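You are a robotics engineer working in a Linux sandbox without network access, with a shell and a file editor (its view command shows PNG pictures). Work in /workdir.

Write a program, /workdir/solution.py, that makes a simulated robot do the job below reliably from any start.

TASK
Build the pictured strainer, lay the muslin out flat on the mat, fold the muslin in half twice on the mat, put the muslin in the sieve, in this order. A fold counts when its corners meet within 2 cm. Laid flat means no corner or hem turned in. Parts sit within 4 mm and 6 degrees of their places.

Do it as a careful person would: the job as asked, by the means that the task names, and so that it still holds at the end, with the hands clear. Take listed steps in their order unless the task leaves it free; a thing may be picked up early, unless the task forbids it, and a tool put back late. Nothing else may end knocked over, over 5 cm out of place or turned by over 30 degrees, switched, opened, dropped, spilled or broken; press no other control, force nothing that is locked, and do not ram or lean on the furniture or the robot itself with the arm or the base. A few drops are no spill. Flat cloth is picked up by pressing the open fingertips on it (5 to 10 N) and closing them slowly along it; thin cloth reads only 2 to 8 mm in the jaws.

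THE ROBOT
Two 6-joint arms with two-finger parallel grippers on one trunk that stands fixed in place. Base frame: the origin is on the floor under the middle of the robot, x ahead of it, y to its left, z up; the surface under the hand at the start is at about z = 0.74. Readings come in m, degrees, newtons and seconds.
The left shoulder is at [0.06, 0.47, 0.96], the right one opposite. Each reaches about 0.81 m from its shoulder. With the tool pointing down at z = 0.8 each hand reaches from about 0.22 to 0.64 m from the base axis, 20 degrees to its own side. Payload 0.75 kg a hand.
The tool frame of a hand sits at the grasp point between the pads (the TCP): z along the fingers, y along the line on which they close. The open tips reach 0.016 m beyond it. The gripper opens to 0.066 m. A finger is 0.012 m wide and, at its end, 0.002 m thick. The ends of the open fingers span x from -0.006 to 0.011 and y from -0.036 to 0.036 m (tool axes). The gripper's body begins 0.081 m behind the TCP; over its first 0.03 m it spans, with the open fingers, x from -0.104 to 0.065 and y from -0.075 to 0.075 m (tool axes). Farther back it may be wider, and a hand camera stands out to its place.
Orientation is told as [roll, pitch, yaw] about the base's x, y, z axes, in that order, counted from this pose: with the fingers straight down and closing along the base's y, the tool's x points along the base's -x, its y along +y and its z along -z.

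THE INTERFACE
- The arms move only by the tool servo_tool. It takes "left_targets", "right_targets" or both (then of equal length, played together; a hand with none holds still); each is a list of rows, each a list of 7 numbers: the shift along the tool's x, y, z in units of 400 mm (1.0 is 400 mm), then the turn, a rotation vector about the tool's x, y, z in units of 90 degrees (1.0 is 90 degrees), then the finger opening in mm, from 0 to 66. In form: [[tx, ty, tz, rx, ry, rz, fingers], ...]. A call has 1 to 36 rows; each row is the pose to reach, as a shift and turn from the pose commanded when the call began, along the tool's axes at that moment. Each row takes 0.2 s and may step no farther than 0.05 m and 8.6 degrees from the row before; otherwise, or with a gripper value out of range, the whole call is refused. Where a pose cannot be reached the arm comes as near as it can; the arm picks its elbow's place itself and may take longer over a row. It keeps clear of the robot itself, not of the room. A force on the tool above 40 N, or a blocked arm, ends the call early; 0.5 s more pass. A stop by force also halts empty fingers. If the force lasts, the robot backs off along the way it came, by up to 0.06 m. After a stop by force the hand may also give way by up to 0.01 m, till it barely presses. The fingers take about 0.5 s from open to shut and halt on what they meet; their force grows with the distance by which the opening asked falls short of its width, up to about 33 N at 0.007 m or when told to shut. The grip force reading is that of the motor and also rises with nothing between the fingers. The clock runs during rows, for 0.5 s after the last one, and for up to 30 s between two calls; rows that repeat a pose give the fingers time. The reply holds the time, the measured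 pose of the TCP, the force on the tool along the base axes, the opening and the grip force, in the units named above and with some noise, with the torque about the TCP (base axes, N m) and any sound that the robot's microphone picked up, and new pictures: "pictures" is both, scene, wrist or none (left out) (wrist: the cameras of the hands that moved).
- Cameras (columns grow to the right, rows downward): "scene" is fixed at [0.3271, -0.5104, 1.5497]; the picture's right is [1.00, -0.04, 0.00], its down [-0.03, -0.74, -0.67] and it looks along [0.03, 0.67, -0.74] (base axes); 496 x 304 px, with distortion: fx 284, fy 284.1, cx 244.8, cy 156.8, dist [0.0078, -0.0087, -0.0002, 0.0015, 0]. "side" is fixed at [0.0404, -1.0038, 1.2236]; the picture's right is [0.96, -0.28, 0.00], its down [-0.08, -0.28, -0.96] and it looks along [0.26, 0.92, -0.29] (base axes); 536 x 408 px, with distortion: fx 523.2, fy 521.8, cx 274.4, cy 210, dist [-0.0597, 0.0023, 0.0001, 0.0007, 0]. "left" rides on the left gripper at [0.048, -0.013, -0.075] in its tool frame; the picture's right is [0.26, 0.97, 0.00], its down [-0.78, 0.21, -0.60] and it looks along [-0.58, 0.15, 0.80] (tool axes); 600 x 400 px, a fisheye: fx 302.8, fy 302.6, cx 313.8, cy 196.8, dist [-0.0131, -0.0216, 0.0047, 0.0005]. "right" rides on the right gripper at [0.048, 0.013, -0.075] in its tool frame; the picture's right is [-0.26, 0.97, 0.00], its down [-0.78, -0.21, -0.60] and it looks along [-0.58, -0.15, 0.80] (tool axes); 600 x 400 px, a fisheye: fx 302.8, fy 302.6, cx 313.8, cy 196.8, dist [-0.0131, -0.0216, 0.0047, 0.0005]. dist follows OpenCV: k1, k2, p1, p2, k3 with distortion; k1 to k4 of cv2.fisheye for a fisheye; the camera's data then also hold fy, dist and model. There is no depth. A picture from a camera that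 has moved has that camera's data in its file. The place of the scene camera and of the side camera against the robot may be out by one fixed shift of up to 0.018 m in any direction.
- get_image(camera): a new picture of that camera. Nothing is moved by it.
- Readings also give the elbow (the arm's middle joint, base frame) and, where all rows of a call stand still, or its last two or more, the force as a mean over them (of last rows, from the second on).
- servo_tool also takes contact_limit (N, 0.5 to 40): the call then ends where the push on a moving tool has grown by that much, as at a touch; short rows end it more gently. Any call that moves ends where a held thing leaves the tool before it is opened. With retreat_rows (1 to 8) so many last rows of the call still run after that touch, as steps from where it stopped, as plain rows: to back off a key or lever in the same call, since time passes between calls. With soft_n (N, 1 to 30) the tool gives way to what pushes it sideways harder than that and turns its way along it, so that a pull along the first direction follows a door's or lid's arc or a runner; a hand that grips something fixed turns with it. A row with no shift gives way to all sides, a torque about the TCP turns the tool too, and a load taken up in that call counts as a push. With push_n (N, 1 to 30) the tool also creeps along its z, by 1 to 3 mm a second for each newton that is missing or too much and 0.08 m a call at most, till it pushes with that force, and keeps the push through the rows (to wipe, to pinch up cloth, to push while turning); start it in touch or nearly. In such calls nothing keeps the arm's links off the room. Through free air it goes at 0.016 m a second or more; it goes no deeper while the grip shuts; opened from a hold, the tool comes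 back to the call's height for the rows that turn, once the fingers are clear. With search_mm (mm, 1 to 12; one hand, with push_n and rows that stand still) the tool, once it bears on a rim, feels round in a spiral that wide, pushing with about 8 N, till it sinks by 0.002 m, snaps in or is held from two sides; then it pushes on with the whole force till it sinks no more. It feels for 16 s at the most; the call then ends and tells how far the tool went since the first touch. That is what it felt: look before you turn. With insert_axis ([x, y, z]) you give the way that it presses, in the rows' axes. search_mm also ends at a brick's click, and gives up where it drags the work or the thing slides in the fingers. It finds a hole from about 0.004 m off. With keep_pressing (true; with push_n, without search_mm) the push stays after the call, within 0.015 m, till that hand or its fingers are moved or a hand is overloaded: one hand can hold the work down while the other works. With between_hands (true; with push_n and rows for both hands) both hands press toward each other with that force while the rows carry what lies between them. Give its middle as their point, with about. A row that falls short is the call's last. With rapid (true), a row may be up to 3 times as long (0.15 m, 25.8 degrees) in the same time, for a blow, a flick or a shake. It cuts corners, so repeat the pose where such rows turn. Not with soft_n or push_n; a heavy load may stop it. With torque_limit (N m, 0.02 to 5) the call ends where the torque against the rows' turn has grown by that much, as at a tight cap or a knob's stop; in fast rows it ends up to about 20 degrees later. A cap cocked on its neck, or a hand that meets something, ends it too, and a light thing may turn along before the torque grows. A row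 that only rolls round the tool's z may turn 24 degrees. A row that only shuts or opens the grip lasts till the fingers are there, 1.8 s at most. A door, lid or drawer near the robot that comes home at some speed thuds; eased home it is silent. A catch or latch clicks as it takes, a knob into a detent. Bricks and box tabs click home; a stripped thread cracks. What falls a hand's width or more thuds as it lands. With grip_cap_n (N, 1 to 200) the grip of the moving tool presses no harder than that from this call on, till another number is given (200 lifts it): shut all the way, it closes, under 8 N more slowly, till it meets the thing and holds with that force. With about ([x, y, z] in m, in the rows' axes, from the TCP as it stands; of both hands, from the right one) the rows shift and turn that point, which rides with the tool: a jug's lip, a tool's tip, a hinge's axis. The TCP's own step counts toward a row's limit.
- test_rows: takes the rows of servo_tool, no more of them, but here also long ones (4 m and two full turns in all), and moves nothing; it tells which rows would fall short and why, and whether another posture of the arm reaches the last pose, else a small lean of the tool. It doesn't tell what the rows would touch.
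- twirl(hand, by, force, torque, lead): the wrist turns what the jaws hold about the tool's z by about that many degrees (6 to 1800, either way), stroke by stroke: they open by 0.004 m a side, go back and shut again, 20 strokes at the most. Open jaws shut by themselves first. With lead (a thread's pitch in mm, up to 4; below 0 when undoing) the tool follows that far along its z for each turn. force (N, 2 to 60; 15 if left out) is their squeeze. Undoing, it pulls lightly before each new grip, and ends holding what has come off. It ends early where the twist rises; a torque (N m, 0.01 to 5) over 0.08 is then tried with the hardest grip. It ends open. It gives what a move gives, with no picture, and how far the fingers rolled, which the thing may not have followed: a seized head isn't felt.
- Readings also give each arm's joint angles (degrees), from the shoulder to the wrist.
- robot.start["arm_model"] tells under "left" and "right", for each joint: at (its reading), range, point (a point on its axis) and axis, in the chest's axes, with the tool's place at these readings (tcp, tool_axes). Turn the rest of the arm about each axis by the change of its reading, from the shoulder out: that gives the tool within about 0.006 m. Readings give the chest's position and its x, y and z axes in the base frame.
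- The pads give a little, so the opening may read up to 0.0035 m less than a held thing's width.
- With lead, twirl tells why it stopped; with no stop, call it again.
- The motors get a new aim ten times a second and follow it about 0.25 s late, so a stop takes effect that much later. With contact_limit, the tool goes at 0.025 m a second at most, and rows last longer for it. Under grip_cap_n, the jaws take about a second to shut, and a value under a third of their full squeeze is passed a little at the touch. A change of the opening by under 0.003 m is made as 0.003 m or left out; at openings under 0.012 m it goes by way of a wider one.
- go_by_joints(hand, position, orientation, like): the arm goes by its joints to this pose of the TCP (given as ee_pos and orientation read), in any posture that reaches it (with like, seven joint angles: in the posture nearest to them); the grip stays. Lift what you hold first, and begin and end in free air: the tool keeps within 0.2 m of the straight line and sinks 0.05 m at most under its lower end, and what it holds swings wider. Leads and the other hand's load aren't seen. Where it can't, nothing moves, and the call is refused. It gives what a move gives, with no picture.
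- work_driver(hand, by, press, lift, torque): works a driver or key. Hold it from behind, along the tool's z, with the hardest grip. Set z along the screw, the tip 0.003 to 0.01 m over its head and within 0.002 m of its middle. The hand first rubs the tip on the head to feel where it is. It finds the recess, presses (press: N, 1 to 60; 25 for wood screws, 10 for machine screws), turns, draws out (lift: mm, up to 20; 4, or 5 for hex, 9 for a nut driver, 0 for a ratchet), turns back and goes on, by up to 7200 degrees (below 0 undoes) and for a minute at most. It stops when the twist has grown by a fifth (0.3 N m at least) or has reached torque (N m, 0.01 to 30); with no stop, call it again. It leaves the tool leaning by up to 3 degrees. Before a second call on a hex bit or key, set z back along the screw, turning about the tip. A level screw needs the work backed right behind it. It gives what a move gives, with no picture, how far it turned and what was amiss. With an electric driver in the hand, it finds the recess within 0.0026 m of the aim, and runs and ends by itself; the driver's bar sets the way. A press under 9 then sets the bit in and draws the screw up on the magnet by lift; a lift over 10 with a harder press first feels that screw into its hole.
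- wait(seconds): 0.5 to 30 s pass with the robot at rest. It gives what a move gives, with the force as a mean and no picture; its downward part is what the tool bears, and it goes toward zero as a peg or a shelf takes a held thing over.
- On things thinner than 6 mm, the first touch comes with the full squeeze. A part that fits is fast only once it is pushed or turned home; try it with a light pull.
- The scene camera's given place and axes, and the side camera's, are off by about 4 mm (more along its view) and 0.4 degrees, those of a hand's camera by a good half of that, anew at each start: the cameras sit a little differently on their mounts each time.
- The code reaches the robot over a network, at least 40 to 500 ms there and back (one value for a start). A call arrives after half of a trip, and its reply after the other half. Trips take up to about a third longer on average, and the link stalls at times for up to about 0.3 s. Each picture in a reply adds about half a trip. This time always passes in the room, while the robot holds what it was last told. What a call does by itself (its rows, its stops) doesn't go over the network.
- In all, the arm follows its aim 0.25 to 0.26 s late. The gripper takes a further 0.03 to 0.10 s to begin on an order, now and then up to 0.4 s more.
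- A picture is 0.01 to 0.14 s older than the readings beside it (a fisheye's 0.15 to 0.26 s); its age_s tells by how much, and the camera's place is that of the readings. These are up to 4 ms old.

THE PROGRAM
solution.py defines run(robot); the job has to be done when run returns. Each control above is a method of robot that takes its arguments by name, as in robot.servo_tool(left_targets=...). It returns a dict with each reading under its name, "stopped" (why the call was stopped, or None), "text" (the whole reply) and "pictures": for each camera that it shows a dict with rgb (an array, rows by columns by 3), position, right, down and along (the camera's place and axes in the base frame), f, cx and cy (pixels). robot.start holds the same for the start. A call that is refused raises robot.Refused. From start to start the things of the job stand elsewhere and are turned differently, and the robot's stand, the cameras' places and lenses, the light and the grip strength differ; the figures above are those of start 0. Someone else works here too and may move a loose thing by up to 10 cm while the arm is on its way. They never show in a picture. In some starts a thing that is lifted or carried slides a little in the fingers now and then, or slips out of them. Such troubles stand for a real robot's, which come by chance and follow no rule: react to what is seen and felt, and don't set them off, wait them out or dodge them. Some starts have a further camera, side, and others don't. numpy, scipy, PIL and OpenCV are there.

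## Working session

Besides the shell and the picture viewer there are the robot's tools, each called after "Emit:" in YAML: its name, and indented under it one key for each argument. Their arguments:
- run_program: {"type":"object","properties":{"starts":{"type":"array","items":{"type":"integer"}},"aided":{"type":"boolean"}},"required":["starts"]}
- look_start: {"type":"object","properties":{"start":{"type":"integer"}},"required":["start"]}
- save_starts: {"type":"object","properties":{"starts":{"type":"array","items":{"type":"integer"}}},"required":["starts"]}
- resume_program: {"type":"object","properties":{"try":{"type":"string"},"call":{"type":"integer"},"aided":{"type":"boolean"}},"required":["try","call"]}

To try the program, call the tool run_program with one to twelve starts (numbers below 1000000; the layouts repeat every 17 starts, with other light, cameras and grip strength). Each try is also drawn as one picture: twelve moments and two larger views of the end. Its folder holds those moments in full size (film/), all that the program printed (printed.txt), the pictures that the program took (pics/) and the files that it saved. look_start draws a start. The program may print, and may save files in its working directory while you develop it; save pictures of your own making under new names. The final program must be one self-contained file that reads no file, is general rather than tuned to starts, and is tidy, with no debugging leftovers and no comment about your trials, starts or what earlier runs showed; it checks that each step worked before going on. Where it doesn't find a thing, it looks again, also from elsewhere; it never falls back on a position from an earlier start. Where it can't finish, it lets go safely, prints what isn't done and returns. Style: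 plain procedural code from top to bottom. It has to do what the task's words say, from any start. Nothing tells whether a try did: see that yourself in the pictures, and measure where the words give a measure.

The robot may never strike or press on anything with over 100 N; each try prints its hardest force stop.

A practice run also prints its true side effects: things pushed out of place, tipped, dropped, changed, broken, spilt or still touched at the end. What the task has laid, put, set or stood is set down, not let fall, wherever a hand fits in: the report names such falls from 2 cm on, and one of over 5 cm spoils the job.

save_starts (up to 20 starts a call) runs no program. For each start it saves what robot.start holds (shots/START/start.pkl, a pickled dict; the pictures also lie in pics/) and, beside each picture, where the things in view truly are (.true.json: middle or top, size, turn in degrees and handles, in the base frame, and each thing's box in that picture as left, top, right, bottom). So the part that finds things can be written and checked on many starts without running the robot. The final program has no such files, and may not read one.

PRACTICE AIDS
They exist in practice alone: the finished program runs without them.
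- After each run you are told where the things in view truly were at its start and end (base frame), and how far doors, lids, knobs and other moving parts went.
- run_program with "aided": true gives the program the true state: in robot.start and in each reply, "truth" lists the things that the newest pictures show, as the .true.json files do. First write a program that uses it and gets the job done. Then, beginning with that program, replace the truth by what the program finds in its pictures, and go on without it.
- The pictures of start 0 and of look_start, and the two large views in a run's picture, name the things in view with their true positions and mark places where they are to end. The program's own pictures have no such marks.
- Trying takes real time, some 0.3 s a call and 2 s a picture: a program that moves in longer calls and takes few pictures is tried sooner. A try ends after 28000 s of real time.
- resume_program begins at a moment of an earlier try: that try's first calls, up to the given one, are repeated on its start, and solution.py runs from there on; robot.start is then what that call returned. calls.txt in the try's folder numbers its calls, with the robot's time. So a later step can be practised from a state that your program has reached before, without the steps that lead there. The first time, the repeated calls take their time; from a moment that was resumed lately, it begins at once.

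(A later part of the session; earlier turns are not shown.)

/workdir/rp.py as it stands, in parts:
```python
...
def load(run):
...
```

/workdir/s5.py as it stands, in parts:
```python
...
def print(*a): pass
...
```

View /workdir/runs/045_start101/film.png

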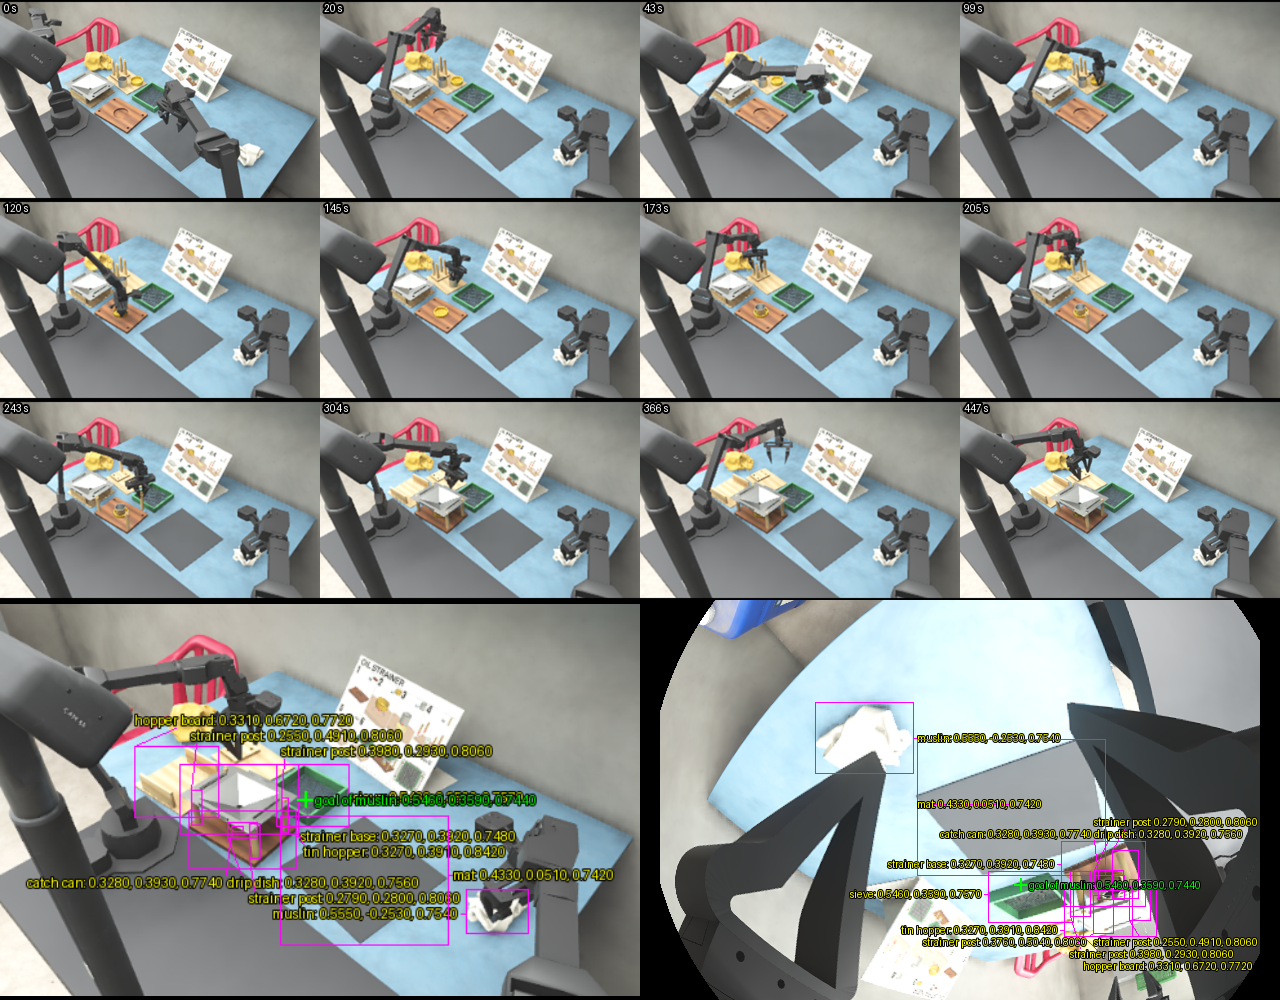

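```bash
cd /workdir && sed -n 1,88p src/50_things.py; cat show.sh; python3 - <<'EOF'
import pickle,numpy as np
s,L=pickle.load(open('runs/045_start101/log.pkl','rb'))
for k in range(108,117):
    n,a,r=L[k];print(k+1,n,r['t'],r['left_ee_pos'],r['left_opening'],r['stopped'],[ (t['centre'],t.get('tilt'),t['yaw']) for t in r.get('truth',[]) if t['name']=='tin hopper'], [l for l in r['text'].split('\n') if 'ound' in l or 'thud' in l])
EOF
```

```text
# ---------------------------------------------------------------- the rigid things
# A thing's frame lies in the middle of its top; the hopper's on its plate, a post's on its upper shoulder.

MAT_TOP, MAT_HALF = 0.744, 0.15
HOLES = np.array([[x, y, 0.0] for x in (-0.106, 0.106) for y in (-0.06, 0.06)])
FUNNEL = 0.037
POSTS = ["post %d" % k for k in range(1, 5)]


def mat_shape(eye):
    return silhouette(rectangle(MAT_HALF, MAT_HALF, 0, BLUER, 0.01), 0.004, eye)


def base_shape(eye):
    return np.vstack([silhouette(rectangle(0.122, 0.085, 0, BLUER), 0.016, eye)]
                     + [circle(hole, 0.0065, BRIGHTER, 10) for hole in HOLES])


def dish_shape(_):
    return np.vstack([circle([0, 0, 0], 0.039, unit(np.array([-1, -1, 0.3])), 48), circle([0, 0, 0], 0.036, BRIGHTER, 48)])


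def can_shape(_):
    return np.vstack([circle([0, 0, 0], 0.028, ANY, 40), circle([0, 0, 0], 0.025, BRIGHTER, 40)])


def post_shape(eye):
    shoulder, foot = circle([0, 0, 0], 0.009, ANY, 36), circle([0, 0, -0.1], 0.009, ANY)
    root, tip = circle([0, 0, 0], 0.006, ANY), circle([0, 0, 0.011], 0.0045, ANY)
    return np.vstack([flanks(0.009, -0.098, -0.002, eye, ANY), flanks(0.006, 0.002, 0.009, eye, ANY, 0.002), tip,
                      shoulder[shoulder[:, :2] @ unit(eye[:2]) > -0.005], foot[facing(foot, eye)], root[facing(root, eye)]])


def hopper_shape(eye):
    plate = silhouette(rectangle(0.12, 0.096, 0, ANY), 0.003, eye)
    valleys = [line([0.012 * x, 0.012 * y, -FUNNEL * 0.062 / 0.066], [0.07 * x, 0.07 * y, -FUNNEL * 0.004 / 0.066], ANY, 0.008)
               for x in (-1, 1) for y in (-1, 1)]
    return np.vstack([plate[np.abs(plate[:, 0]) > 0.056], rectangle(0.074, 0.074, 0, ANY, 0.01), *valleys]
                     + [circle(hole, 0.007, ANY, 12) for hole in HOLES])


def sieve_shape(eye):
    inner = rectangle(0.079, 0.079, 0, GREENER)
    return np.vstack([silhouette(rectangle(0.088, 0.088, 0, -GREENER), 0.034, eye), inner[facing(inner, eye)]])


def described(shape, half, top, above, below, period, tint, leeway, rim=1.0):
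    """A thing's outline and half sizes, where its frame lies at the start, how far it reaches above and below that,
    after what turn it looks the same (0 if round), its tint with the leeway, and how wide a rim shows that tint."""
    return {"shape": shape, "half": half, "top": top, "above": above, "below": below, "period": period,
            "tint": np.array(tint), "leeway": np.array(leeway), "rim": rim}


THINGS = {
    "mat": described(mat_shape, (MAT_HALF, MAT_HALF), MAT_TOP, 0, 0.004, np.pi / 2, (0.19, -0.08, -0.55), (0.14, 0.12, 0.4)),
    "base": described(base_shape, (0.122, 0.085), 0.756, 0, 0.016, np.pi, (0.46, -0.3, -0.22), (0.17, 0.16, 0.45)),
    "dish": described(dish_shape, (0.039, 0.039), 0.772, 0, 0.024, 0, (0.38, -1.05, 0.0), (0.25, 0.5, 0.7)),
    "can": described(can_shape, (0.028, 0.028), 0.8, 0, 0.052, 0, (0.21, -0.12, -0.1), (0.11, 0.11, 0.7)),
    "hopper": described(hopper_shape, (0.12, 0.096), 0.808, 0.008, 0.056, np.pi, (0.21, -0.11, 0.15), (0.11, 0.11, 0.5)),
    "sieve": described(sieve_shape, (0.088, 0.088), 0.774, 0, 0.034, np.pi / 2, (-0.23, -0.38, -0.3), (0.25, 0.25, 0.9), 0.009),
    **dict.fromkeys(POSTS, described(post_shape, (0.009, 0.009), 0.86, 0.011, 0.111, 0, (0.38, -0.45, -0.1), (0.2, 0.3, 0.7)))}


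def tints(colour):
    """Log ratios of red and of blue to green, and the log of green."""
    logs = np.log(colour + 6.0)
    return np.stack([logs[..., 0] - logs[..., 1], logs[..., 2] - logs[..., 1], logs[..., 1]], -1)


def likeness(view, colour, thing):
    """From 0 to 1, how much colours in a view are like a thing's; tints count from that of the table."""
    if "table" not in view:
        table, seen = overhead(view, TABLE)
        own = tints(table[seen][::5]) if seen.any() else np.zeros((1, 3))
        blueness = own[:, 1] - own[:, 0]
        view["table"] = np.median(own[blueness >= np.percentile(blueness, 95) - 0.12], 0)
    off = (tints(colour) - view["table"] - thing["tint"]) / thing["leeway"]
    return 1 / (1 + (off ** 2).sum(-1) ** 3)


def stencil(thing, yaw, step):
    """Weights that sum to 1 over what shows the thing's tint, and to -1 over a band round it."""
    half = np.array(thing["half"])
    count = int((np.linalg.norm(half) + 0.014) / step)
    local = (np.stack(np.indices((2 * count + 1,) * 2), -1) - count) * step @ rot(UP * yaw)[:2, :2]
    beyond = (np.abs(local) - half).max(2) if thing["period"] else np.linalg.norm(local, axis=2) - half[0]
r=$1; shift; for k in "$@"; do echo "== $k"; grep -E "FLAT|SIDE|F0|F1 (seen|dragged|trued)|\] lower [0-9]|overhang|\] turn |F2 (lifted|released|dragged|laid|end|before)|zone|\] carry|in sieve|FOLDED|AGAIN|SERVED|GIVEUP|\] lifted" runs/${r}_start$k/log.txt | sed -n '/FLAT/,$p' | sed -e 's/| lower .*//' -e 's/\[(.left.*//' -e 's/\[(.right.*//' | cut -c1-130 | sed -e 's/^\[ *[0-9]* *\([0-9]*\)\.[0-9]\]/\1/' -e 's/  */ /g'; done
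109 servo_tool 293.1 [0.3421, 0.5686, 0.8222] 0.0455 None [([0.331, 0.672, 0.784], 0, -85.0)] []
110 servo_tool 294.2 [0.3425, 0.5684, 0.8225] 0.0292 None [([0.331, 0.673, 0.784], 0, -85.0)] []
111 servo_tool 297.3 [0.3408, 0.5697, 0.8878] 0.0292 None [([0.328, 0.674, 0.848], 1, -85.0)] []
112 servo_tool 301.3 [0.3398, 0.2911, 0.952] 0.0 stopped in row 15 (left hand): the held thing left the tool; the commanded pose is now the measured one [([0.327, 0.391, 0.842], 4, -83.0)] []
113 go_by_joints 302.2 [0.3398, 0.2911, 0.952] 0.0 None [([0.327, 0.391, 0.842], 4, -83.0)] []
114 servo_tool 304.0 [0.3396, 0.2917, 0.9878] 0.0 None [([0.327, 0.391, 0.842], 4, -83.0)] []
115 servo_tool 306.6 [0.3743, 0.411, 0.9973] 0.066 None [([0.327, 0.391, 0.842], 4, -83.0)] []
116 servo_tool 310.1 [0.2987, 0.4612, 0.9994] 0.066 None [([0.327, 0.391, 0.842], 4, -83.0)] []
117 servo_tool 317.9 [0.2818, 0.3472, 0.9957] 0.066 None [([0.327, 0.391, 0.842], 4, -83.0)] []
```

```bash
cd /workdir && for f in runs/0*/log.txt; do awk -v f=$f '/PART /{p=$0; sub(/.*PART /,"",p); p=substr(p,1,7); n=1} /BUILT|seen /{p=""} /left the tool/{if(p!="") print f, p, $1,$2}' $f; done; echo; grep -l "PART sieve" runs/0*/log.txt | wc -l; for k in 106 110 105 99; do echo "== $k"; awk '/BUILT/{f=1} f' runs/045_start$k/log.txt | grep -E "\] seen|\] plan|mend|FLAT|AGAIN|\] drag |\] lifted" | sed -e 's/^\[ *\([0-9]*\) *\([0-9]*\)\.[0-9]\]/\1 \2/' -e 's/  */ /g' -e 's/array//g' | cut -c1-125 | grep -v "lifted \[0.00[1-9][0-9]*, 0.00[1-9]" ; done
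```

```text
runs/028_start10/log.txt hopper  [121 316.2]
runs/028_start11/log.txt hopper  [119 336.8]
runs/028_start11/log.txt hopper  [182 486.3]
runs/028_start13/log.txt hopper  [126 341.9]
runs/028_start13/log.txt hopper  [136 373.8]
runs/028_start13/log.txt hopper  [161 461.2]
runs/028_start13/log.txt hopper  [197 611.1]
runs/028_start14/log.txt hopper  [127 390.4]
runs/028_start14/log.txt hopper  [136 411.2]
runs/028_start14/log.txt hopper  [147 439.1]
runs/028_start14/log.txt hopper  [155 458.5]
runs/028_start14/log.txt hopper  [165 481.1]
runs/028_start15/log.txt dish -8 [ 25
runs/028_start15/log.txt hopper  [158 482.5]
runs/028_start15/log.txt hopper  [179 541.6]
runs/028_start16/log.txt hopper  [118 323.7]
runs/028_start2/log.txt hopper  [117 302.0]
runs/028_start5/log.txt hopper  [116 324.5]
runs/028_start5/log.txt hopper  [128 358.2]
runs/028_start5/log.txt hopper  [156 443.4]
runs/028_start5/log.txt hopper  [166 467.6]
runs/028_start7/log.txt hopper  [130 395.0]
runs/028_start8/log.txt hopper  [110 337.3]
runs/028_start8/log.txt hopper  [119 363.2]
runs/029_start18/log.txt hopper  [106 267.0]
runs/029_start18/log.txt hopper  [115 289.3]
runs/029_start18/log.txt hopper  [125 313.1]
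runs/029_start18/log.txt hopper  [134 334.3]
runs/029_start18/log.txt hopper  [142 353.8]
runs/029_start19/log.txt hopper  [108 296.9]
runs/029_start19/log.txt hopper  [116 319.8]
runs/029_start19/log.txt hopper  [124 342.6]
runs/029_start19/log.txt hopper  [132 364.8]
runs/029_start19/log.txt hopper  [141 389.7]
runs/029_start21/log.txt dish -8 [ 25
runs/029_start22/log.txt hopper  [119 307.1]
runs/029_start22/log.txt hopper  [128 330.4]
runs/029_start22/log.txt hopper  [137 353.6]
runs/029_start22/log.txt hopper  [145 373.8]
runs/029_start24/log.txt hopper  [117 283.8]
runs/029_start24/log.txt hopper  [125 305.5]
runs/029_start24/log.txt hopper  [133 325.2]
runs/029_start24/log.txt hopper  [143 348.1]
runs/029_start24/log.txt hopper  [151 367.7]
runs/029_start26/log.txt hopper  [113 307.8]
runs/029_start26/log.txt hopper  [122 330.8]
runs/029_start26/log.txt hopper  [130 351.5]
runs/029_start26/log.txt hopper  [138 373.3]
runs/029_start26/log.txt hopper  [146 394.0]
runs/029_start28/log.txt hopper  [106 293.7]
runs/029_start28/log.txt hopper  [116 320.3]
runs/029_start28/log.txt hopper  [124 342.7]
runs/029_start28/log.txt hopper  [133 365.5]
runs/029_start28/log.txt hopper  [144 404.4]
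runs/043_start77/log.txt dish -8 [ 25
runs/043_start78/log.txt dish -8 [ 23
runs/045_start101/log.txt hopper  [112 301.3]
runs/045_start106/log.txt hopper  [108 314.2]
runs/045_start106/log.txt hopper  [116 338.0]
runs/045_start107/log.txt sieve - [110 312.6]

38
== 106
161 458 seen 0.206 0.0135 [0.1344 0.0943 0.1175 0.1008] gaps [105. 93. 106. 104.] [14. 4. 9. 14.] 0
166 471 lifted [0.0022]
172 491 seen 0.299 0.0193 [0.0735 0.2523 0.0881 0.2056] gaps [78. 91. 88. 87.] [ 2. 13. 20. 17.] 0
172 491 plan 3.2 False 1.0 0.1
178 508 lifted [0.0015, 0.0009]
184 519 drag 0.0
190 541 seen 0.262 0.0111 [0.2085 0.0686 0.1988 0.0862] gaps [ 75. 100. 89. 101.] [10. 9. 8. 13.] 0
190 541 plan 3.1 True -1.0 1.6
201 568 drag 0.07
206 587 seen 0.629 0.0197 [0.1116 0.2511 0.213 0.2151] gaps [79. 63. 31. 0.] [ 7. 10. 13. 0.] 0
206 587 plan 5.3 True 1.0 0.6
212 605 lifted [0.0, 0.0]
217 618 lifted [0.0015, 0.0]
222 630 seen 0.654 0.0153 [0.1211 0.2506 0.2168 0.2179] gaps [75. 60. 36. 4.] [ 6. 11. 22. 0.] 0
222 630 plan 4.1 True 1.0 0.6
232 658 drag 0.03
237 675 seen 1.002 0.0058 [0.2472 0.2463 0.2363 0.2321] gaps [ 4. 4. 5. 12.] [3. 7. 6. 7.] 0
237 675 mend [(([0.307, 0.152]), ([-5., 17.]))]
243 695 seen 1.019 0.0044 [0.2429 0.2412 0.242 0.2426] gaps [4. 3. 6. 0.] [1. 6. 4. 3.] 0
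243 695 plan 8.9 True -1.0 -0.0
250 711 lifted [0.0015, 0.0]
258 725 lifted [0.0015]
260 731 drag 0.07
265 746 seen 1.038 0.0081 [0.2421 0.2444 0.2462 0.2464] gaps [0. 3. 6. 7.] [ 0. 5. 6. 11.] 0
265 746 mend [(([0.311, 0.158]), ([-10., 9.]))]
271 767 seen 1.04 0.0081 [0.2422 0.2446 0.2461 0.2464] gaps [0. 2. 5. 7.] [ 0. 4. 6. 12.] 0
271 767 plan 8.7 True 1.0 0.0
276 782 lifted [0.0019, 0.0]
281 792 lifted [0.0015]
284 800 drag 0.03
289 818 seen 1.032 0.0083 [0.247 0.2434 0.2391 0.2474] gaps [ 1. 2. 8. 10.] [ 3. 6. 7. 12.] 0
289 818 mend [(([0.521, 0.129]), ([ 8., 11.])), (([0.309, 0.151]), ([-12., 11.]))]
299 852 seen 1.033 0.0128 [0.2451 0.242 0.2434 0.2479] gaps [ 0. 1. 7. 14.] [ 1. 4. 6. 18.] 0
299 852 plan 7.7 True 1.0 -0.0
304 868 lifted [0.0015, 0.0]
309 877 lifted [0.0015]
312 885 drag 0.03
317 903 seen 1.012 0.0129 [0.2409 0.2452 0.233 0.2465] gaps [ 3. 2. 2. 16.] [ 4. 2. 3. 13.] 0
317 903 mend [(([0.308, 0.147]), ([-17., 13.]))]
323 924 seen 1.018 0.0135 [0.2414 0.2442 0.2365 0.2472] gaps [ 2. 1. 4. 16.] [ 0. 3. 3. 19.] 0
323 924 plan 7.3 True -1.0 -1.6
328 938 lifted [0.0015, 0.0]
333 948 lifted [0.0]
338 960 seen 1.012 0.0121 [0.2383 0.2437 0.2386 0.2465] gaps [ 4. 4. 5. 15.] [ 2. 4. 4. 17.] 0
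338 960 mend [(([0.293, 0.151]), ([-14., 15.]))]
344 981 seen 1.031 0.0141 [0.2436 0.2426 0.2421 0.2489] gaps [ 1. 4. 4. 17.] [ 2. 5. 3. 20.] 0
344 981 plan 5.8 True -1.0 -1.6
350 997 lifted [0.0012, 0.0]
357 1009 lifted [0.0012]
363 1033 seen 1.032 0.0099 [0.2497 0.2481 0.2392 0.2395] gaps [ 5. 3. 11. 3.] [ 8. 7. 14. 1.] 0
== 110
148 433 seen 0.238 0.0137 [0.1345 0.1559 0.0965 0.0982] gaps [ 96. 87. 100. 110.] [ 5. 20. 17. 11.] 75
153 447 lifted [0.0]
158 458 lifted [0.0]
163 471 seen 0.222 0.0134 [0.1044 0.1344 0.0966 0.1274] gaps [ 98. 102. 90. 101.] [15. 12. 2. 7.] 0
168 484 lifted [0.0019]
174 504 seen 0.447 0.0252 [0.3056 0.1933 0.1005 0.1372] gaps [70. 30. 84. 91.] [36. 26. 0. 16.] 0
174 504 plan 3.4 True -1.0 -0.3
185 533 drag 0.0
190 551 seen 0.61 0.0217 [0.2873 0.2354 0.2287 0.0649] gaps [87. 6. 40. 65.] [ 0. 31. 8. 4.] 0
190 551 plan 5.0 True 1.0 -0.6
197 580 drag 0.0
202 597 seen 0.979 0.0152 [0.2321 0.2364 0.2319 0.2577] gaps [ 1. 23. 15. 15.] [ 5. 17. 11. 13.] 0
202 597 plan 8.6 True -1.0 1.7
207 613 lifted [0.0, 0.0]
215 633 drag 0.07
220 653 seen 0.926 0.0123 [0.2378 0.2242 0.247 0.2165] gaps [15. 11. 17. 11.] [0. 9. 5. 3.] 0
220 653 plan 7.8 True 1.0 -0.1
226 671 lifted [0.0, 0.0]
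233 683 lifted [0.0019, 0.0]
238 698 seen 0.912 0.0142 [0.2383 0.2167 0.2479 0.2186] gaps [16. 12. 31. 12.] [ 0. 10. 15. 7.] 0
238 698 plan 4.0 True -1.0 1.4
243 714 lifted [0.0, 0.0022]
248 724 lifted [0.0015]
252 735 drag 0.07
257 756 seen 0.96 0.0125 [0.221 0.2482 0.2332 0.2462] gaps [11. 21. 3. 12.] [13. 1. 10. 0.] 0
257 756 plan 8.3 True -1.0 -1.6
267 784 drag 0.07
272 804 seen 0.903 0.0131 [0.2251 0.2211 0.2519 0.2248] gaps [29. 6. 35. 7.] [ 3. 5. 15. 10.] 0
272 804 plan 3.6 True -1.0 1.4
280 829 drag 0.07
285 850 seen 0.817 0.015 [0.2157 0.2094 0.2296 0.2283] gaps [13. 39. 13. 41.] [13. 1. 9. 17.] 0
285 850 plan 5.4 True -1.0 -0.0
294 878 drag 0.07
299 898 seen 0.832 0.013 [0.1982 0.2309 0.2249 0.2365] gaps [44. 15. 38. 0.] [12. 5. 15. 3.] 0
299 898 plan 3.3 True 1.0 0.1
304 914 lifted [0.0015, 0.0]
309 932 lifted [0.0022]
311 938 drag 0.0
316 956 seen 0.89 0.0123 [0.2073 0.2309 0.2253 0.2473] gaps [15. 29. 23. 10.] [ 6. 10. 17. 2.] 0
322 978 lifted [0.0011]
327 1000 seen 0.267 0.0178 [0.1274 0.1347 0.0993 0.2568] gaps [ 74. 86. 126. 89.] [13. 14. 4. 25.] 0
327 1000 plan 5.7 True -1.0 0.4
333 1017 lifted [0.0, 0.0022]
340 1030 lifted [0.0022]
344 1040 drag 0.07
349 1065 seen 0.419 1.0 [0.0886 0.1634 0.3297 0.1658] gaps [110. 94. 65. 55.] [ 0. 4. 12. 17.] 0
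== 105
129 370 seen 0.226 0.0143 [0.1415 0.097 0.1233 0.1076] gaps [100. 92. 104. 102.] [14. 6. 9. 17.] 0
134 386 lifted [0.0019]
140 408 seen 0.534 0.0199 [0.1391 0.2804 0.1408 0.2465] gaps [101. 41. 73. 42.] [22. 22. 5. 20.] 0
140 408 plan 4.4 True 1.0 0.2
150 436 drag 0.0
155 453 seen 0.737 0.0082 [0.2487 0.2848 0.1108 0.222 ] gaps [28. 0. 69. 44.] [ 2. 12. 2. 4.] 0
155 453 plan 5.8 True -1.0 0.4
165 481 drag 0.07
170 500 seen 1.026 0.0063 [0.244 0.2417 0.2429 0.2424] gaps [0. 0. 5. 5.] [0. 0. 2. 9.] 0
170 500 mend [(([0.545, 0.114]), ([9., 6.])), (([0.328, 0.13 ]), ([-7., 9.]))]
181 536 seen 1.04 0.0063 [0.2421 0.2456 0.2467 0.2426] gaps [0. 0. 0. 5.] [0. 0. 0. 9.] 0
181 536 FLAT
196 581 seen 0.581 0.0053 [0.1366 0.2489 0.1352 0.2469] gaps [57. 53. 53. 55.] [6. 7. 3. 4.] 0
196 581 mend []
225 678 seen 0.471 0.0033 [0.1136 0.2432 0.1082 0.2463] gaps [67. 64. 64. 67.] [4. 2. 0. 5.] 0
232 699 lifted [0.0022]
240 720 seen 0.479 0.0085 [0.1197 0.2381 0.1079 0.2536] gaps [65. 72. 65. 69.] [ 8. 10. 1. 5.] 0
246 739 lifted [0.0022]
254 760 seen 0.475 0.009 [0.1199 0.2447 0.1103 0.2395] gaps [69. 68. 69. 65.] [ 8. 11. 3. 8.] 0
261 780 lifted [0.0019]
267 792 AGAIN
268 797 seen 0.467 0.0098 [0.1158 0.2448 0.1143 0.2313] gaps [70. 69. 68. 65.] [ 1. 12. 2. 12.] 0
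268 797 plan 5.0 True -1.0 0.7
275 830 drag 0.07
280 853 seen 0.538 1.0 [0.3605 0.7004 0.2496 0.2527] gaps [180. 159. 42. 0.] [ 55. 403. 41. 10.] 0
280 853 plan 3.0 False -1.0 -0.6
290 882 drag 0.07
295 901 seen 0.664 0.007 [0.1402 0.181 0.2377 0.2396] gaps [55. 51. 39. 9.] [ 8. 0. 5. 10.] 0
295 901 plan 4.7 True 1.0 -1.3
302 918 lifted [0.0, 0.0019]
310 933 lifted [0.0019]
314 943 drag 0.05
319 961 seen 1.024 0.0127 [0.2481 0.2482 0.2437 0.2342] gaps [ 2. 0. 13. 9.] [ 6. 0. 17. 6.] 0
319 961 mend [(([0.534, 0.121]), ([17., 8.])), (([0.33 , 0.143]), ([-11., 10.]))]
330 998 seen 1.036 0.0085 [0.2427 0.2452 0.246 0.2446] gaps [ 4. 0. 11. 0.] [ 3. 0. 12. 5.] 0
330 998 plan 8.5 True -1.0 -1.5
339 1024 drag 0.07
344 1043 seen 1.01 0.0171 [0.2296 0.2472 0.2479 0.2421] gaps [ 3. 14. 1. 7.] [ 0. 15. 1. 13.] 0
== 99
156 447 seen 0.222 0.0127 [0.1409 0.0997 0.12 0.1042] gaps [103. 91. 105. 103.] [15. 5. 10. 15.] 0
161 461 lifted [0.0017]
167 482 seen 0.299 0.0186 [0.0822 0.2371 0.0894 0.1963] gaps [83. 88. 90. 90.] [ 4. 11. 27. 21.] 0
167 482 plan 2.7 False -1.0 0.1
175 508 drag 0.0
180 533 seen 0.231 0.0164 [0.0648 0.2714 0.0909 0.1919] gaps [107. 98. 91. 88.] [ 1. 23. 23. 18.] 0
180 533 plan 2.6 True 1.0 0.4
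192 565 drag 0.0
197 585 seen 0.795 0.0226 [0.2522 0.1732 0.2194 0.2445] gaps [16. 25. 82. 14.] [ 4. 24. 26. 23.] 0
197 585 plan 5.6 True -1.0 0.9
207 615 drag 0.07
212 635 seen 1.009 0.0059 [0.2439 0.2461 0.2318 0.2453] gaps [4. 3. 9. 9.] [8. 3. 8. 3.] 0
212 635 plan 8.1 True -1.0 -1.5
217 651 lifted [0.0014, 0.0]
222 662 lifted [0.0]
227 676 seen 1.005 0.0072 [0.2441 0.2451 0.2327 0.2443] gaps [ 4. 6. 8. 10.] [9. 4. 8. 3.] 0
227 676 plan 7.7 True -1.0 -1.5
233 694 lifted [0.0017, 0.0]
238 705 lifted [0.0]
243 719 seen 1.013 0.0068 [0.243 0.2474 0.2369 0.2418] gaps [4. 4. 7. 8.] [8. 3. 9. 3.] 0
243 719 plan 8.0 True -1.0 -1.5
249 736 lifted [0.0019, 0.0]
254 747 lifted [0.0]
259 761 seen 1.017 0.0058 [0.2454 0.2468 0.2369 0.2419] gaps [3. 5. 5. 7.] [7. 5. 8. 3.] 0
259 761 mend [(([0.478, 0.155]), ([ 8., 11.]))]
265 780 seen 1.032 0.0051 [0.2438 0.2436 0.2429 0.2468] gaps [5. 1. 7. 0.] [6. 3. 7. 1.] 0
265 780 plan 7.9 True -1.0 1.6
272 803 drag 0.07
277 824 seen 0.999 0.0067 [0.2184 0.2466 0.2519 0.2467] gaps [ 4. 17. 0. 6.] [ 1. 3. 10. 4.] 0
277 824 plan 8.7 True -1.0 1.7
285 849 drag 0.07
290 874 seen 1.047 0.0058 [0.2454 0.2434 0.245 0.2485] gaps [0. 2. 6. 0.] [2. 4. 8. 1.] 0
290 874 FLAT
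305 921 seen 0.63 0.0069 [0.1528 0.2561 0.1456 0.2355] gaps [56. 37. 52. 46.] [6. 9. 1. 4.] 0
305 921 mend []
339 1036 seen 0.509 0.0042 [0.1207 0.2446 0.121 0.2434] gaps [62. 64. 62. 62.] [6. 4. 3. 3.] 0
346 1058 lifted [0.0019]
369 1136 seen 0.267 0.0067 [0.1293 0.1383 0.1264 0.1069] gaps [86. 86. 82. 94.] [3. 4. 9. 1.] 0
375 1155 lifted [0.0048]
```

```bash
cd /workdir && for d in runs/043_* runs/045_* runs/030_*; do echo -n "${d#runs/} "; awk '/PART hopper/{f=1} /PART sieve/{f=0} f' $d/log.txt | grep -E "PART|at grasp|gripped|in hand|left the tool" | sed -e 's/^\[[^]]*\] //' -e 's/  */ /g' -e 's/PART hopper [-0-9.]* /\n   P/' -e 's/in hand hopper [0-9]* [0-9.]* [0-9.]*/H/' -e 's/stopped.*/DROP/' -e 's/\] 0\.0[0-9]*$/]/' | awk '/^H/{if(h++>0) next} /P/{h=0} {printf "%s ", $0}' | cut -c1-420; echo; done 2>/dev/null | head -40
```

```text
043_start75     P[5. 0. 3.] [-0.1056 -0.002 0.0117] at grasp [0.5646 0.2952 0.3801] [-1.6 -1. 2.7] gripped 0.0293 21.1 H [ 0.5 1.4 2.2 -0.3 0.3 -0.3] 

043_start76     P[ 5. -1. -6.] [-0.1056 -0.002 0.0117] at grasp [ 0.9756 -0.1769 0.7269] [-1.5 -0.4 -0.4] gripped 0.0293 32.8 H [ 0. 0.8 1. -0.4 0.2 -0.2] 

043_start77     P[ 5. 1. 10.] [-0.1056 -0.002 0.0117] at grasp [1.8173 0.8334 0.8695] [-0.9 -0.8 5.9] gripped 0.0291 30.1 H [-0.7 1.7 2.1 -0.5 0.4 -0.2] 

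043_start78     P[5. 0. 1.] [-0.1056 -0.002 0.0117] at grasp [-0.0246 0.0274 0.5428] [-1.6 0. 4. ] gripped 0.0292 32.5 H [-0.4 1.2 1.6 -0.4 0.1 -0.3] 

043_start79     P[ 5. -0. -4.] [-0.1056 -0.002 0.0117] at grasp [0.3056 0.1752 0.5253] [-1.5 -0.9 8.2] gripped 0.0292 26.2 H [-0. 1.4 1.6 -0.6 -0.4 -0.5] 

043_start80     P[5. 0. 1.] [-0.1056 -0.002 0.0117] at grasp [1.3519 0.3611 1.0458] [ 0.1 -0.7 11.2] gripped 0.0295 19.7 H [-0.3 1.5 1.7 -1.1 -0.4 -0.4] 

043_start81     P[5. 1. 7.] [-0.1056 -0.002 0.0117] at grasp [0.9631 0.3986 0.2505] [ 1.6 0.1 -0.7] gripped 0.0292 28.3 H [-0.1 1.8 1.5 -0.3 -0.2 -0.3] 

043_start82     P[-5. 0. -2.] [ 0.1056 -0.002 0.0117] at grasp [ 0.1803 -0.0485 1.3599] [-2.9 -0.8 2.9] gripped 0.0293 33.3 H [ 0.5 -0.2 2.1 0.8 -0.2 -0.2] 

043_start83     P[5. 0. 2.] [-0.1056 -0.002 0.0117] at grasp [0.604 0.2695 0.9268] [-0.6 0. -0.9] gripped 0.029 22.7 H [-0.1 1.2 1.4 -1. -0. 0.1]     P[ 5. -5. -1.] [-0.1056 -0.002 0.0117] at grasp [ 0.2394 -0.378 1.2527] [-0.8 1. -0.3] gripped 0.0294 22.6 H [ 0.4 1. 0.7 0.2 -0.2 0.7] 

043_start84     P[5. 0. 3.] [-0.1056 -0.002 0.0117] at grasp [0.762 0.399 1.5599] [-0.4 0.8 3.8] gripped 0.0292 32.6 H [ 0.5 1.8 1.8 -0.9 0. -0.3] 

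043_start85     P[-5. -0. 0.] [ 0.1056 -0.002 0.0117] at grasp [0.2919 1.1537 1.0438] [0.4 1.4 6. ] gripped 0.0292 33.2 H [-0.8 1. 2.7 1.2 -0.4 0.5] 

043_start86     P[-5. -0. 5.] [ 0.1056 -0.002 0.0117] at grasp [0.0211 0.7424 0.5339] [ 0.7 -0.1 1.4] gripped 0.0292 30.1 H [-0.9 0.3 2.4 1. -0.2 0.3] 

045_start100     P[5. 0. 2.] [-0.1056 -0.002 0.0117] at grasp [ 0.4514 -0.5249 1.0128] [ 0.3 -1. 1.1] gripped 0.0292 33.2 H [-0.1 0.9 0.9 -0.4 -0.3 -0.2] 

045_start101     P[5. 0. 4.] [-0.1056 -0.002 0.0117] at grasp [1.4163 0.4946 1.6431] [-1.6 -0.2 1.4] gripped 0.0292 29.1 DROP 

045_start102     P[-5. -0. 0.] [ 0.1056 -0.002 0.0117] at grasp [0.3948 0.7338 1.0722] [-0.7 -0.4 0.1] gripped 0.0293 32.6 H [-1. 0.6 2.1 0.7 -0.4 0.1] 

045_start103     P[-5. -0. 5.] [ 0.1056 -0.002 0.0117] at grasp [ 0.5302 -0.2706 0.2604] [-0.1 -0.5 2.6] gripped 0.0291 27.3 H [-0.5 -0.6 2.1 0.8 0.3 0.4] 

045_start104     P[ 5. -0. -3.] [-0.1056 -0.002 0.0117] at grasp [0.1706 0.6196 1.2585] [-2. -0.1 6.3] gripped 0.0293 25.3 H [ 0.1 2.1 1.7 -0.3 -0.1 -0.1] 

045_start105     P[ 5. -0. -1.] [-0.1056 -0.002 0.0117] at grasp [ 0.4893 -0.1822 1.4213] [-0.4 -0.1 2.7] gripped 0.0292 21.9 H [-0.2 0.8 1. -0.1 -0.1 0.2] 

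045_start106     P[ 5. -0. -3.] [-0.1056 -0.002 0.0117] at grasp [0.7139 0.7526 0.496 ] [-0.7 -0.8 3.8] gripped 0.0295 22.2 DROP     P[ 5. 0. -3.] [-0.1056 -0.002 0.0117] at grasp [-0.5285 0.4313 0.8298] [ 0.2 -0.7 4.7] gripped 0.0295 22.1 DROP     P[-5. 1. -3.] [ 0.1056 -0.002 0.0117] at grasp [-0.1078 0.2911 1.2992] [-3. -2.2 0.1] gripped 0.0295 22.4 H [ 0. -0. 2. 0.8 -0.3 0.2] 

045_start107     P[ 5. -0. -1.] [-0.1056 -0.002 0.0117] at grasp [ 0.7397 -0.0811 0.4179] [ 2.5 -1. 4.2] gripped 0.0293 29.0 H [-0.1 0.7 1.4 -0.8 -0.2 0.2] 
```

```bash
cd /workdir && for k in 100 105 108; do echo "== $k"; sed -n '/FLAT/,$p' runs/045_start$k/log.txt | grep -E "FLAT|F0|F1 (dragged|trued)|\] lower [0-9]|overhang|\] turn |F2 (lifted|released|dragged|before)|zone|AGAIN|lengths|observe mat left" | sed -e 's/| lower .*//' -e 's/\[(.left.*//' -e 's/\[(.right.*//' -e 's/^\[ *[0-9]* *\([0-9]*\)\.[0-9]\]/\1/' -e 's/  */ /g' -e 's/observe mat left [A-Za-z]* [0-9]* [0-9.]* [-0-9.]*/mat/' | cut -c1-110 | awk '/ mat /{if($3==p)next; p=$3} {print}' | head -64; done
```

```text
== 100
645 FLAT
645 F0 upper z [1. 5.] lower z [13. 1.] hems 0.235 0.24 open 0.99
691 mat [0.409 0.0186 0.7432 0.134 0. 0. ]
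691 lengths [0.138 0.1315]
696 lower 0.2374 
709 F1 dragged -2 1 1 lz 1 d 2 | 29 -8 9 lz 7 d 30 
713 overhang left [ 8.9 -1. ]
713 overhang right [49.6 35.7]
730 F1 dragged 17 -42 1 lz 1 d 45 | 30 -6 8 lz 8 d 31 
734 overhang left [-20.6 45.4]
734 overhang right [49.6 34.2]
751 F1 dragged 15 -74 1 lz 1 d 75 | 30 -5 9 lz 8 d 30 
754 overhang left [-20.1 47.5]
754 overhang right [49.6 34.7]
772 F1 dragged 11 -35 1 lz 1 d 36 | 29 -3 10 lz 7 d 29 
775 overhang left [-23.2 10.2]
775 overhang right [49.7 34.3]
775 AGAIN
781 mat [0.4095 0.0189 0.7432 0.1355 0. 0. ]
839 mat [0.472 0.041 0.7438 0.2361 0. 0. ]
843 mat [0.4717 0.0404 0.7437 0.2353 0. 0. ]
882 mat [0.4715 0.0408 0.7436 0.2347 0. 0. ]
929 FLAT
929 F0 upper z [2. 1.] lower z [ 0. 13.] hems 0.239 0.228 open 0.99
974 mat [0.472 0.0405 0.7436 0.2372 0. 0. ]
974 lengths [0.1375 0.1317]
980 lower 0.2414 
993 F1 dragged -2 15 6 lz 4 d 15 | 6 -17 1 lz 1 d 18 
997 overhang left [11.4 13.3]
997 overhang right [ 12.8 -16.1]
1008 F1 dragged -5 5 6 lz 6 d 7 | -9 -8 2 lz 1 d 12 
1012 overhang left [9.6 1. ]
1012 overhang right [0.3 0.1]
1024 F1 dragged -7 6 5 lz 7 d 9 | -9 -8 2 lz 1 d 12 
1027 overhang left [ 9.9 -0.6]
1027 overhang right [0. 0.1]
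1027 F1 trued -8 5 5 lz 7 d 9 | -9 -8 2 lz 1 d 12 
1037 F1 dragged -8 6 5 lz 7 d 10 | -10 -14 2 lz 1 d 17 
1047 mat [0.4713 0.041 0.7436 0.2387 0. 0. ]
1047 turn (-0.008, 0.027, 0.027, 0.0027) 0.6 -0.87 [0.7 0.8 0. ]
1047 F2 before L2 -5 -1 7 | U2 6 -8 5 | U1-225 -12 2 | L1-240 -2 1 | spread 246 planar 246
1067 F2 lifted L2 -3 -3 7 | U2 6 -7 5 | U1-171 -10 68 | L1-181 0 64 | spread 197 planar 187
1067 zone 320 0
1080 F2 released L2 -1 -1 3 | U2 20 -8 1 | U1 10 -6 7 | L1 15 4 10 | spread 22 planar 21
1082 overhang left [17.7 1.6]
1093 F2 dragged L2 -1 -1 2 | U2 18 -8 1 | U1 7 -7 8 | L1 4 3 8 | spread 20 planar 20
1097 overhang left [15.4 -4.6]
1108 F2 dragged L2 -1 -1 3 | U2 16 -7 1 | U1 2 -9 9 | L1 0 3 8 | spread 20 planar 19
1112 overhang left [ 14.2 -11. ]
1122 F2 dragged L2 -1 -1 3 | U2 15 -7 1 | U1 -6 -4 9 | L1 -10 8 10 | spread 31 planar 29
1126 overhang left [13.3 -8.6]
1126 AGAIN
1131 mat [0.4725 0.0458 0.7435 0.23 0. 0. ]
== 105
536 FLAT
536 F0 upper z [1. 3.] lower z [ 2. 10.] hems 0.235 0.244 open 0.99
581 mat [0.4235 0.0287 0.7431 1.4574 0. 0. ]
581 lengths [0.1363 0.1351]
587 lower 0.2451 
600 F1 dragged 3 -14 1 lz 1 d 14 | -7 10 8 lz 0 d 14 
604 overhang left [ 5.9 -17.3]
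604 overhang right [0.6 0.8]
616 F1 dragged 2 -12 1 lz 1 d 12 | 5 3 9 lz 0 d 11 
620 overhang left [ 1.3 -0.7]
620 overhang right [4.3 4.1]
635 F1 dragged 2 -12 1 lz 1 d 12 | 15 -1 4 lz 0 d 16 
638 overhang left [ 3.4 -2.8]
638 overhang right [13.5 1.5]
653 F1 dragged 2 -12 1 lz 1 d 12 | 3 -3 5 lz 0 d 6 
657 overhang left [ 3.4 -2.7]
657 overhang right [2.2 1.8]
657 F1 trued 2 -12 1 lz 1 d 12 | 3 -3 5 lz 0 d 6 
668 F1 dragged 2 -8 1 lz 1 d 9 | 2 -2 3 lz 1 d 4 
678 mat [0.4237 0.0289 0.7431 1.4579 0. 0. ]
678 turn (-0.008, 0.027, 0.027, 0.0027) 0.6 -0.86 [0.7 0.8 0. ]
678 F2 before L2 3 -11 1 | U2 -8 2 1 | U1-245 6 3 | L1-247 4 1 | spread 247 planar 247
701 F2 lifted L2 3 -12 1 | U2 -10 4 1 | U1-194 -7 80 | L1-241 3 1 | spread 241 planar 241
701 zone 319 269
720 turn (-0.008, 0.033, 0.033, 0.0027) 0.6 -0.86 [0.7 0.8 0. ]
720 F2 before L2 3 -12 1 | U2 -10 4 1 | U1-253 4 6 | L1-245 4 0 | spread 253 planar 253
741 F2 lifted L2 3 -12 1 | U2 -15 7 1 | U1-191 -5 62 | L1-233 -1 1 | spread 233 planar 233
741 zone 319 245
760 mat [0.4242 0.0297 0.7431 1.4547 0. 0. ]
760 turn (-0.008, 0.036, 0.036, 0.0027) 0.6 -0.86 [0.6 0.8 0. ]
760 F2 before L2 2 -14 1 | U2 -15 7 1 | U1-229 4 4 | L1-235 3 1 | spread 235 planar 235
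783 F2 lifted L2 2 -14 1 | U2 -16 8 1 | U1-179 0 71 | L1-210 8 1 | spread 210 planar 210
783 zone 320 260
792 AGAIN
797 mat [0.4245 0.0325 0.743 1.4559 0. 0. ]
853 mat [0.4247 0.0304 0.743 1.453 0. 0. ]
901 mat [0.4249 0.0303 0.7431 1.4555 0. 0. ]
961 mat [0.4243 0.03 0.743 1.4539 0. 0. ]
998 mat [0.4249 0.0301 0.743 1.4534 0. 0. ]
1043 mat [0.4245 0.0301 0.743 1.4528 0. 0. ]
== 108
813 FLAT
813 F0 upper z [13. 1.] lower z [6. 3.] hems 0.242 0.234 open 0.97
855 mat [0.4073 0.0612 0.7441 0.0185 0. 0. ]
855 lengths [0.1325 0.1412]
872 F1 dragged -35 3 13 lz 1 d 37 | -2 -1 7 lz 1 d 6 
876 lower 0.2362 
888 F1 dragged 6 1 14 lz 1 d 14 | 29 3 5 lz 0 d 29 
892 overhang left [13. 3.]
892 overhang right [18.7 6.5]
903 F1 dragged -8 -2 15 lz 1 d 16 | 16 -7 2 lz 1 d 18 
907 overhang left [0.5 0.2]
907 overhang right [ 6.3 -4.6]
907 F1 trued -8 -2 15 lz 1 d 16 | 16 -7 2 lz 1 d 18 
917 F1 dragged -8 -3 16 lz 1 d 17 | 18 -9 2 lz 1 d 21 
927 mat [0.4082 0.0613 0.7442 0.0185 0. 0. ]
927 turn (-0.008, 0.027, 0.027, 0.0027) 0.6 -0.86 [0.6 0.8 0. ]
927 F2 before L2 -9 9 1 | U2 -3 -7 16 | U1-229 -4 2 | L1-239 -21 1 | spread 240 planar 240
947 F2 lifted L2 -9 9 1 | U2 -3 -7 16 | U1-164 -6 60 | L1-180 -22 58 | spread 190 planar 181
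947 zone 321 0
960 F2 released L2 -9 8 1 | U2 -1 -3 13 | U1 -8 -2 9 | L1 -22 -17 12 | spread 30 planar 28
962 overhang left [ 1.5 -0.2]
973 F2 dragged L2 -9 9 1 | U2 1 -2 8 | U1 -0 -3 8 | L1 -9 -16 12 | spread 21 planar 18
977 overhang left [ 2.6 -0.1]
988 F2 dragged L2 -9 9 1 | U2 14 -3 8 | U1 12 -3 8 | L1 2 -15 12 | spread 18 planar 16
992 overhang left [13.2 -0.3]
1003 F2 dragged L2 -9 9 1 | U2 14 -3 6 | U1 13 -2 7 | L1 -2 -17 10 | spread 21 planar 21
1007 overhang left [13.2 -0.3]
1019 F2 dragged L2 -9 8 1 | U2 12 -3 7 | U1 8 -3 6 | L1 -7 -17 12 | spread 25 planar 24
1023 overhang left [13.2 -1.2]
1034 F2 dragged L2 -9 8 1 | U2 12 -3 8 | U1 7 -4 6 | L1 -13 -15 12 | spread 28 planar 28
1038 overhang left [13.3 -2.1]
1038 AGAIN
```

```bash
cd /workdir && sed -n '/678.*turn/,/AGAIN/p' runs/045_start105/log.txt | grep -E "pressed|shut|lifted \[|cloth (seen|pinched)" | cut -c1-200; echo; sed -n '/775.*AGAIN/,/\[ *[0-9]* 839/p' runs/045_start100/log.txt | grep -vE "down \(|F1|F2" | cut -c1-220; ls runs/045_start100/ | tr '\n' ' '
```

```text
[230 694.0] pressed left (-0.008, 0.027, 0.027, 0.0027) [ 1.5853 -1.8841 -2.0095] [ 2.1 -5.3 10.1] [  0.  -7. -41.]
[231 696.9] shut left 0.0022 [-7.4469 -3.6751 -1.1855] [-2.2  2.6  3. ]
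[232 699.1] lifted [0.0022]
[232 699.1]   cloth pinched [[0.451, 0.148, 0.745], [0.442, 0.143, 0.745], [0.301, -0.033, 0.782], [0.292, -0.031, 0.745]] 0.46 0.784 [0.01  0.229 0.038 0.239]
[233 701.9]   cloth lifted [[0.451, 0.148, 0.745], [0.442, 0.143, 0.745], [0.329, -0.003, 0.824], [0.29, -0.032, 0.745]] 0.44 0.824 [0.01  0.201 0.093 0.241]
[240 720.3]   cloth seen [[0.451, 0.148, 0.745], [0.441, 0.143, 0.745], [0.282, -0.04, 0.75], [0.287, -0.034, 0.744]] 0.47 0.769 [0.011 0.242 0.01  0.245]
[244 734.0] pressed left (-0.008, 0.033, 0.033, 0.0027) [-0.6483  1.2126 -1.6327] [-0.7  3.1  2.7] [ -0.  -6. -41.]
[245 736.8] shut left 0.0022 [-5.2688 -1.4786 -1.1705] [-5.2  6.   2.4]
[246 739.0] lifted [0.0022]
[246 739.0]   cloth pinched [[0.451, 0.149, 0.745], [0.436, 0.142, 0.745], [0.308, -0.03, 0.766], [0.301, -0.027, 0.745]] 0.45 0.786 [0.017 0.215 0.022 0.231]
[247 741.8]   cloth lifted [[0.451, 0.149, 0.745], [0.436, 0.142, 0.745], [0.329, 0.002, 0.806], [0.298, -0.027, 0.745]] 0.44 0.821 [0.017 0.186 0.074 0.233]
[254 760.4]   cloth seen [[0.451, 0.149, 0.745], [0.436, 0.142, 0.745], [0.3, -0.023, 0.748], [0.296, -0.028, 0.745]] 0.47 0.769 [0.017 0.214 0.007 0.235]
[259 775.8] pressed left (-0.008, 0.036, 0.036, 0.0027) [-0.0172 -1.3852 -2.0869] [ 1.  -3.8 13.1] [ -1.  -6. -41.]
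[260 778.6] shut left 0.0019 [-5.6514 -4.3998 -1.0508] [ 0.3 -6.5  5.8]
[261 780.8] lifted [0.0019]
[261 780.8]   cloth pinched [[0.451, 0.149, 0.745], [0.434, 0.142, 0.745], [0.309, -0.016, 0.779], [0.309, -0.006, 0.745]] 0.44 0.791 [0.018 0.204 0.035 0.21 ]
[262 783.4]   cloth lifted [[0.451, 0.149, 0.745], [0.434, 0.142, 0.745], [0.335, 0.013, 0.815], [0.309, -0.006, 0.745]] 0.42 0.826 [0.018 0.177 0.077 0.21 ]

[270 775.8] AGAIN
[270 775.8] Could not fold it in half; beginning again with the muslin
[271 781.5] observe mat left False 38 0.46 -1 [0.4095 0.0189 0.7432 0.1355 0.     0.    ]
[271 781.5] observe mat right False 34 0.38 -1 [0.4095 0.0189 0.7432 0.1355 0.     0.    ]
[271 781.5] locate mat 3 139 [0.4721 0.0408 0.7438 0.2366 0.     0.    ]
[271 781.5] seen 0.435 0.016 [0.1378 0.2083 0.1079 0.2108] gaps [62. 59. 84. 76.] [ 7.  6. 16. 10.] 0
[271 781.5]   cloth seen [[0.32, -0.005, 0.754], [0.424, 0.119, 0.745], [0.455, 0.138, 0.745], [0.34, -0.026, 0.751]] 0.42 0.781 [0.162 0.036 0.2   0.029]
[271 781.5] checkpoint seen
[271 781.5] plan 4.5 True -1.0 0.9
[274 792.9] pressed left (0.006, 0.048, 0.027, 0.0) [ 0.8189 -0.6408  0.8298] [-0.2  0.5  3.2] [  0.  -0. -21.]
[274 792.9] pressed right (0.006, 0.048, 0.027, 0.0) [-0.5745  0.6209  1.1309] [ 1.6  2.7 10.5] [  0.  -0. -21.]
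[275 802.5] shut left 0.0028 [-3.0702  1.0449  0.9366] [-3.6  2.5  5.5]
[275 802.5] shut right 0.0024 [-1.2387 -0.1869  1.0214] [ 1.5  1.8 11.3]
[276 804.6] lifted [0.0028, 0.0022]
[276 804.6]   cloth pinched [[0.329, 0.007, 0.777], [0.428, 0.128, 0.775], [0.442, 0.123, 0.754], [0.334, -0.026, 0.749]] 0.41 0.783 [0.156 0.026 0.184 0.044]
[278 811.3] stretch 0.1623 1.4 0.0028 0.0022
[279 813.0] stretch 0.1763 1.4 0.0028 0.0022
[280 814.6] stretch 0.1911 0.6 0.0028 0.0022
[281 816.3] stretch 0.2008 4.9 0.0028 0.0024
[282 818.2] stretch 0.2162 3.5 0.0028 0.0022
[283 820.0] stretch 0.2253 8.4 0.0028 0.0022
[283 820.0] drag 0.03
[283 820.0]   cloth hanging [[0.635, -0.061, 1.004], [0.589, 0.162, 1.003], [0.608, 0.168, 0.989], [0.609, 0.076, 0.85]] 0.3 1.023 [0.228 0.024 0.167 0.208]
[284 825.8]   cloth down [[0.37, -0.099, 0.757], [0.33, 0.123, 0.756], [0.354, 0.133, 0.744], [0.516, 0.076, 0.754]] 0.47 0.776 [0.226 0.029 0.172 0.228]
[286 829.5] stroked ('left', array([ 0.3626, -0.0661, -0.6088]), array([0.3, 0.4, 3.3])) ('right', array([-1.634 , -0.2527, -2.673 ]), array([2.1, 2. , 2.5]))
[288 839.7] observe mat left True 75 0.88 0.1 [0.472  0.041  0.7438 0.2361 0.     0.    ]
calls.txt ck_144.pkl ck_155.pkl ck_170.pkl ck_186.pkl ck_199.pkl ck_218.pkl ck_231.pkl ck_243.pkl ck_271.pkl ck_289.pkl ck_302.pkl ck_317.pkl ck_329.pkl ck_352.pkl ck_381.pkl corners.png film film.png log.pkl log.txt map_144.png map_155.png map_170.png map_186.png map_199.png map_218.png map_231.png map_271.png map_289.png map_302.png map_317.png map_352.png pics printed.txt solution.py 
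```

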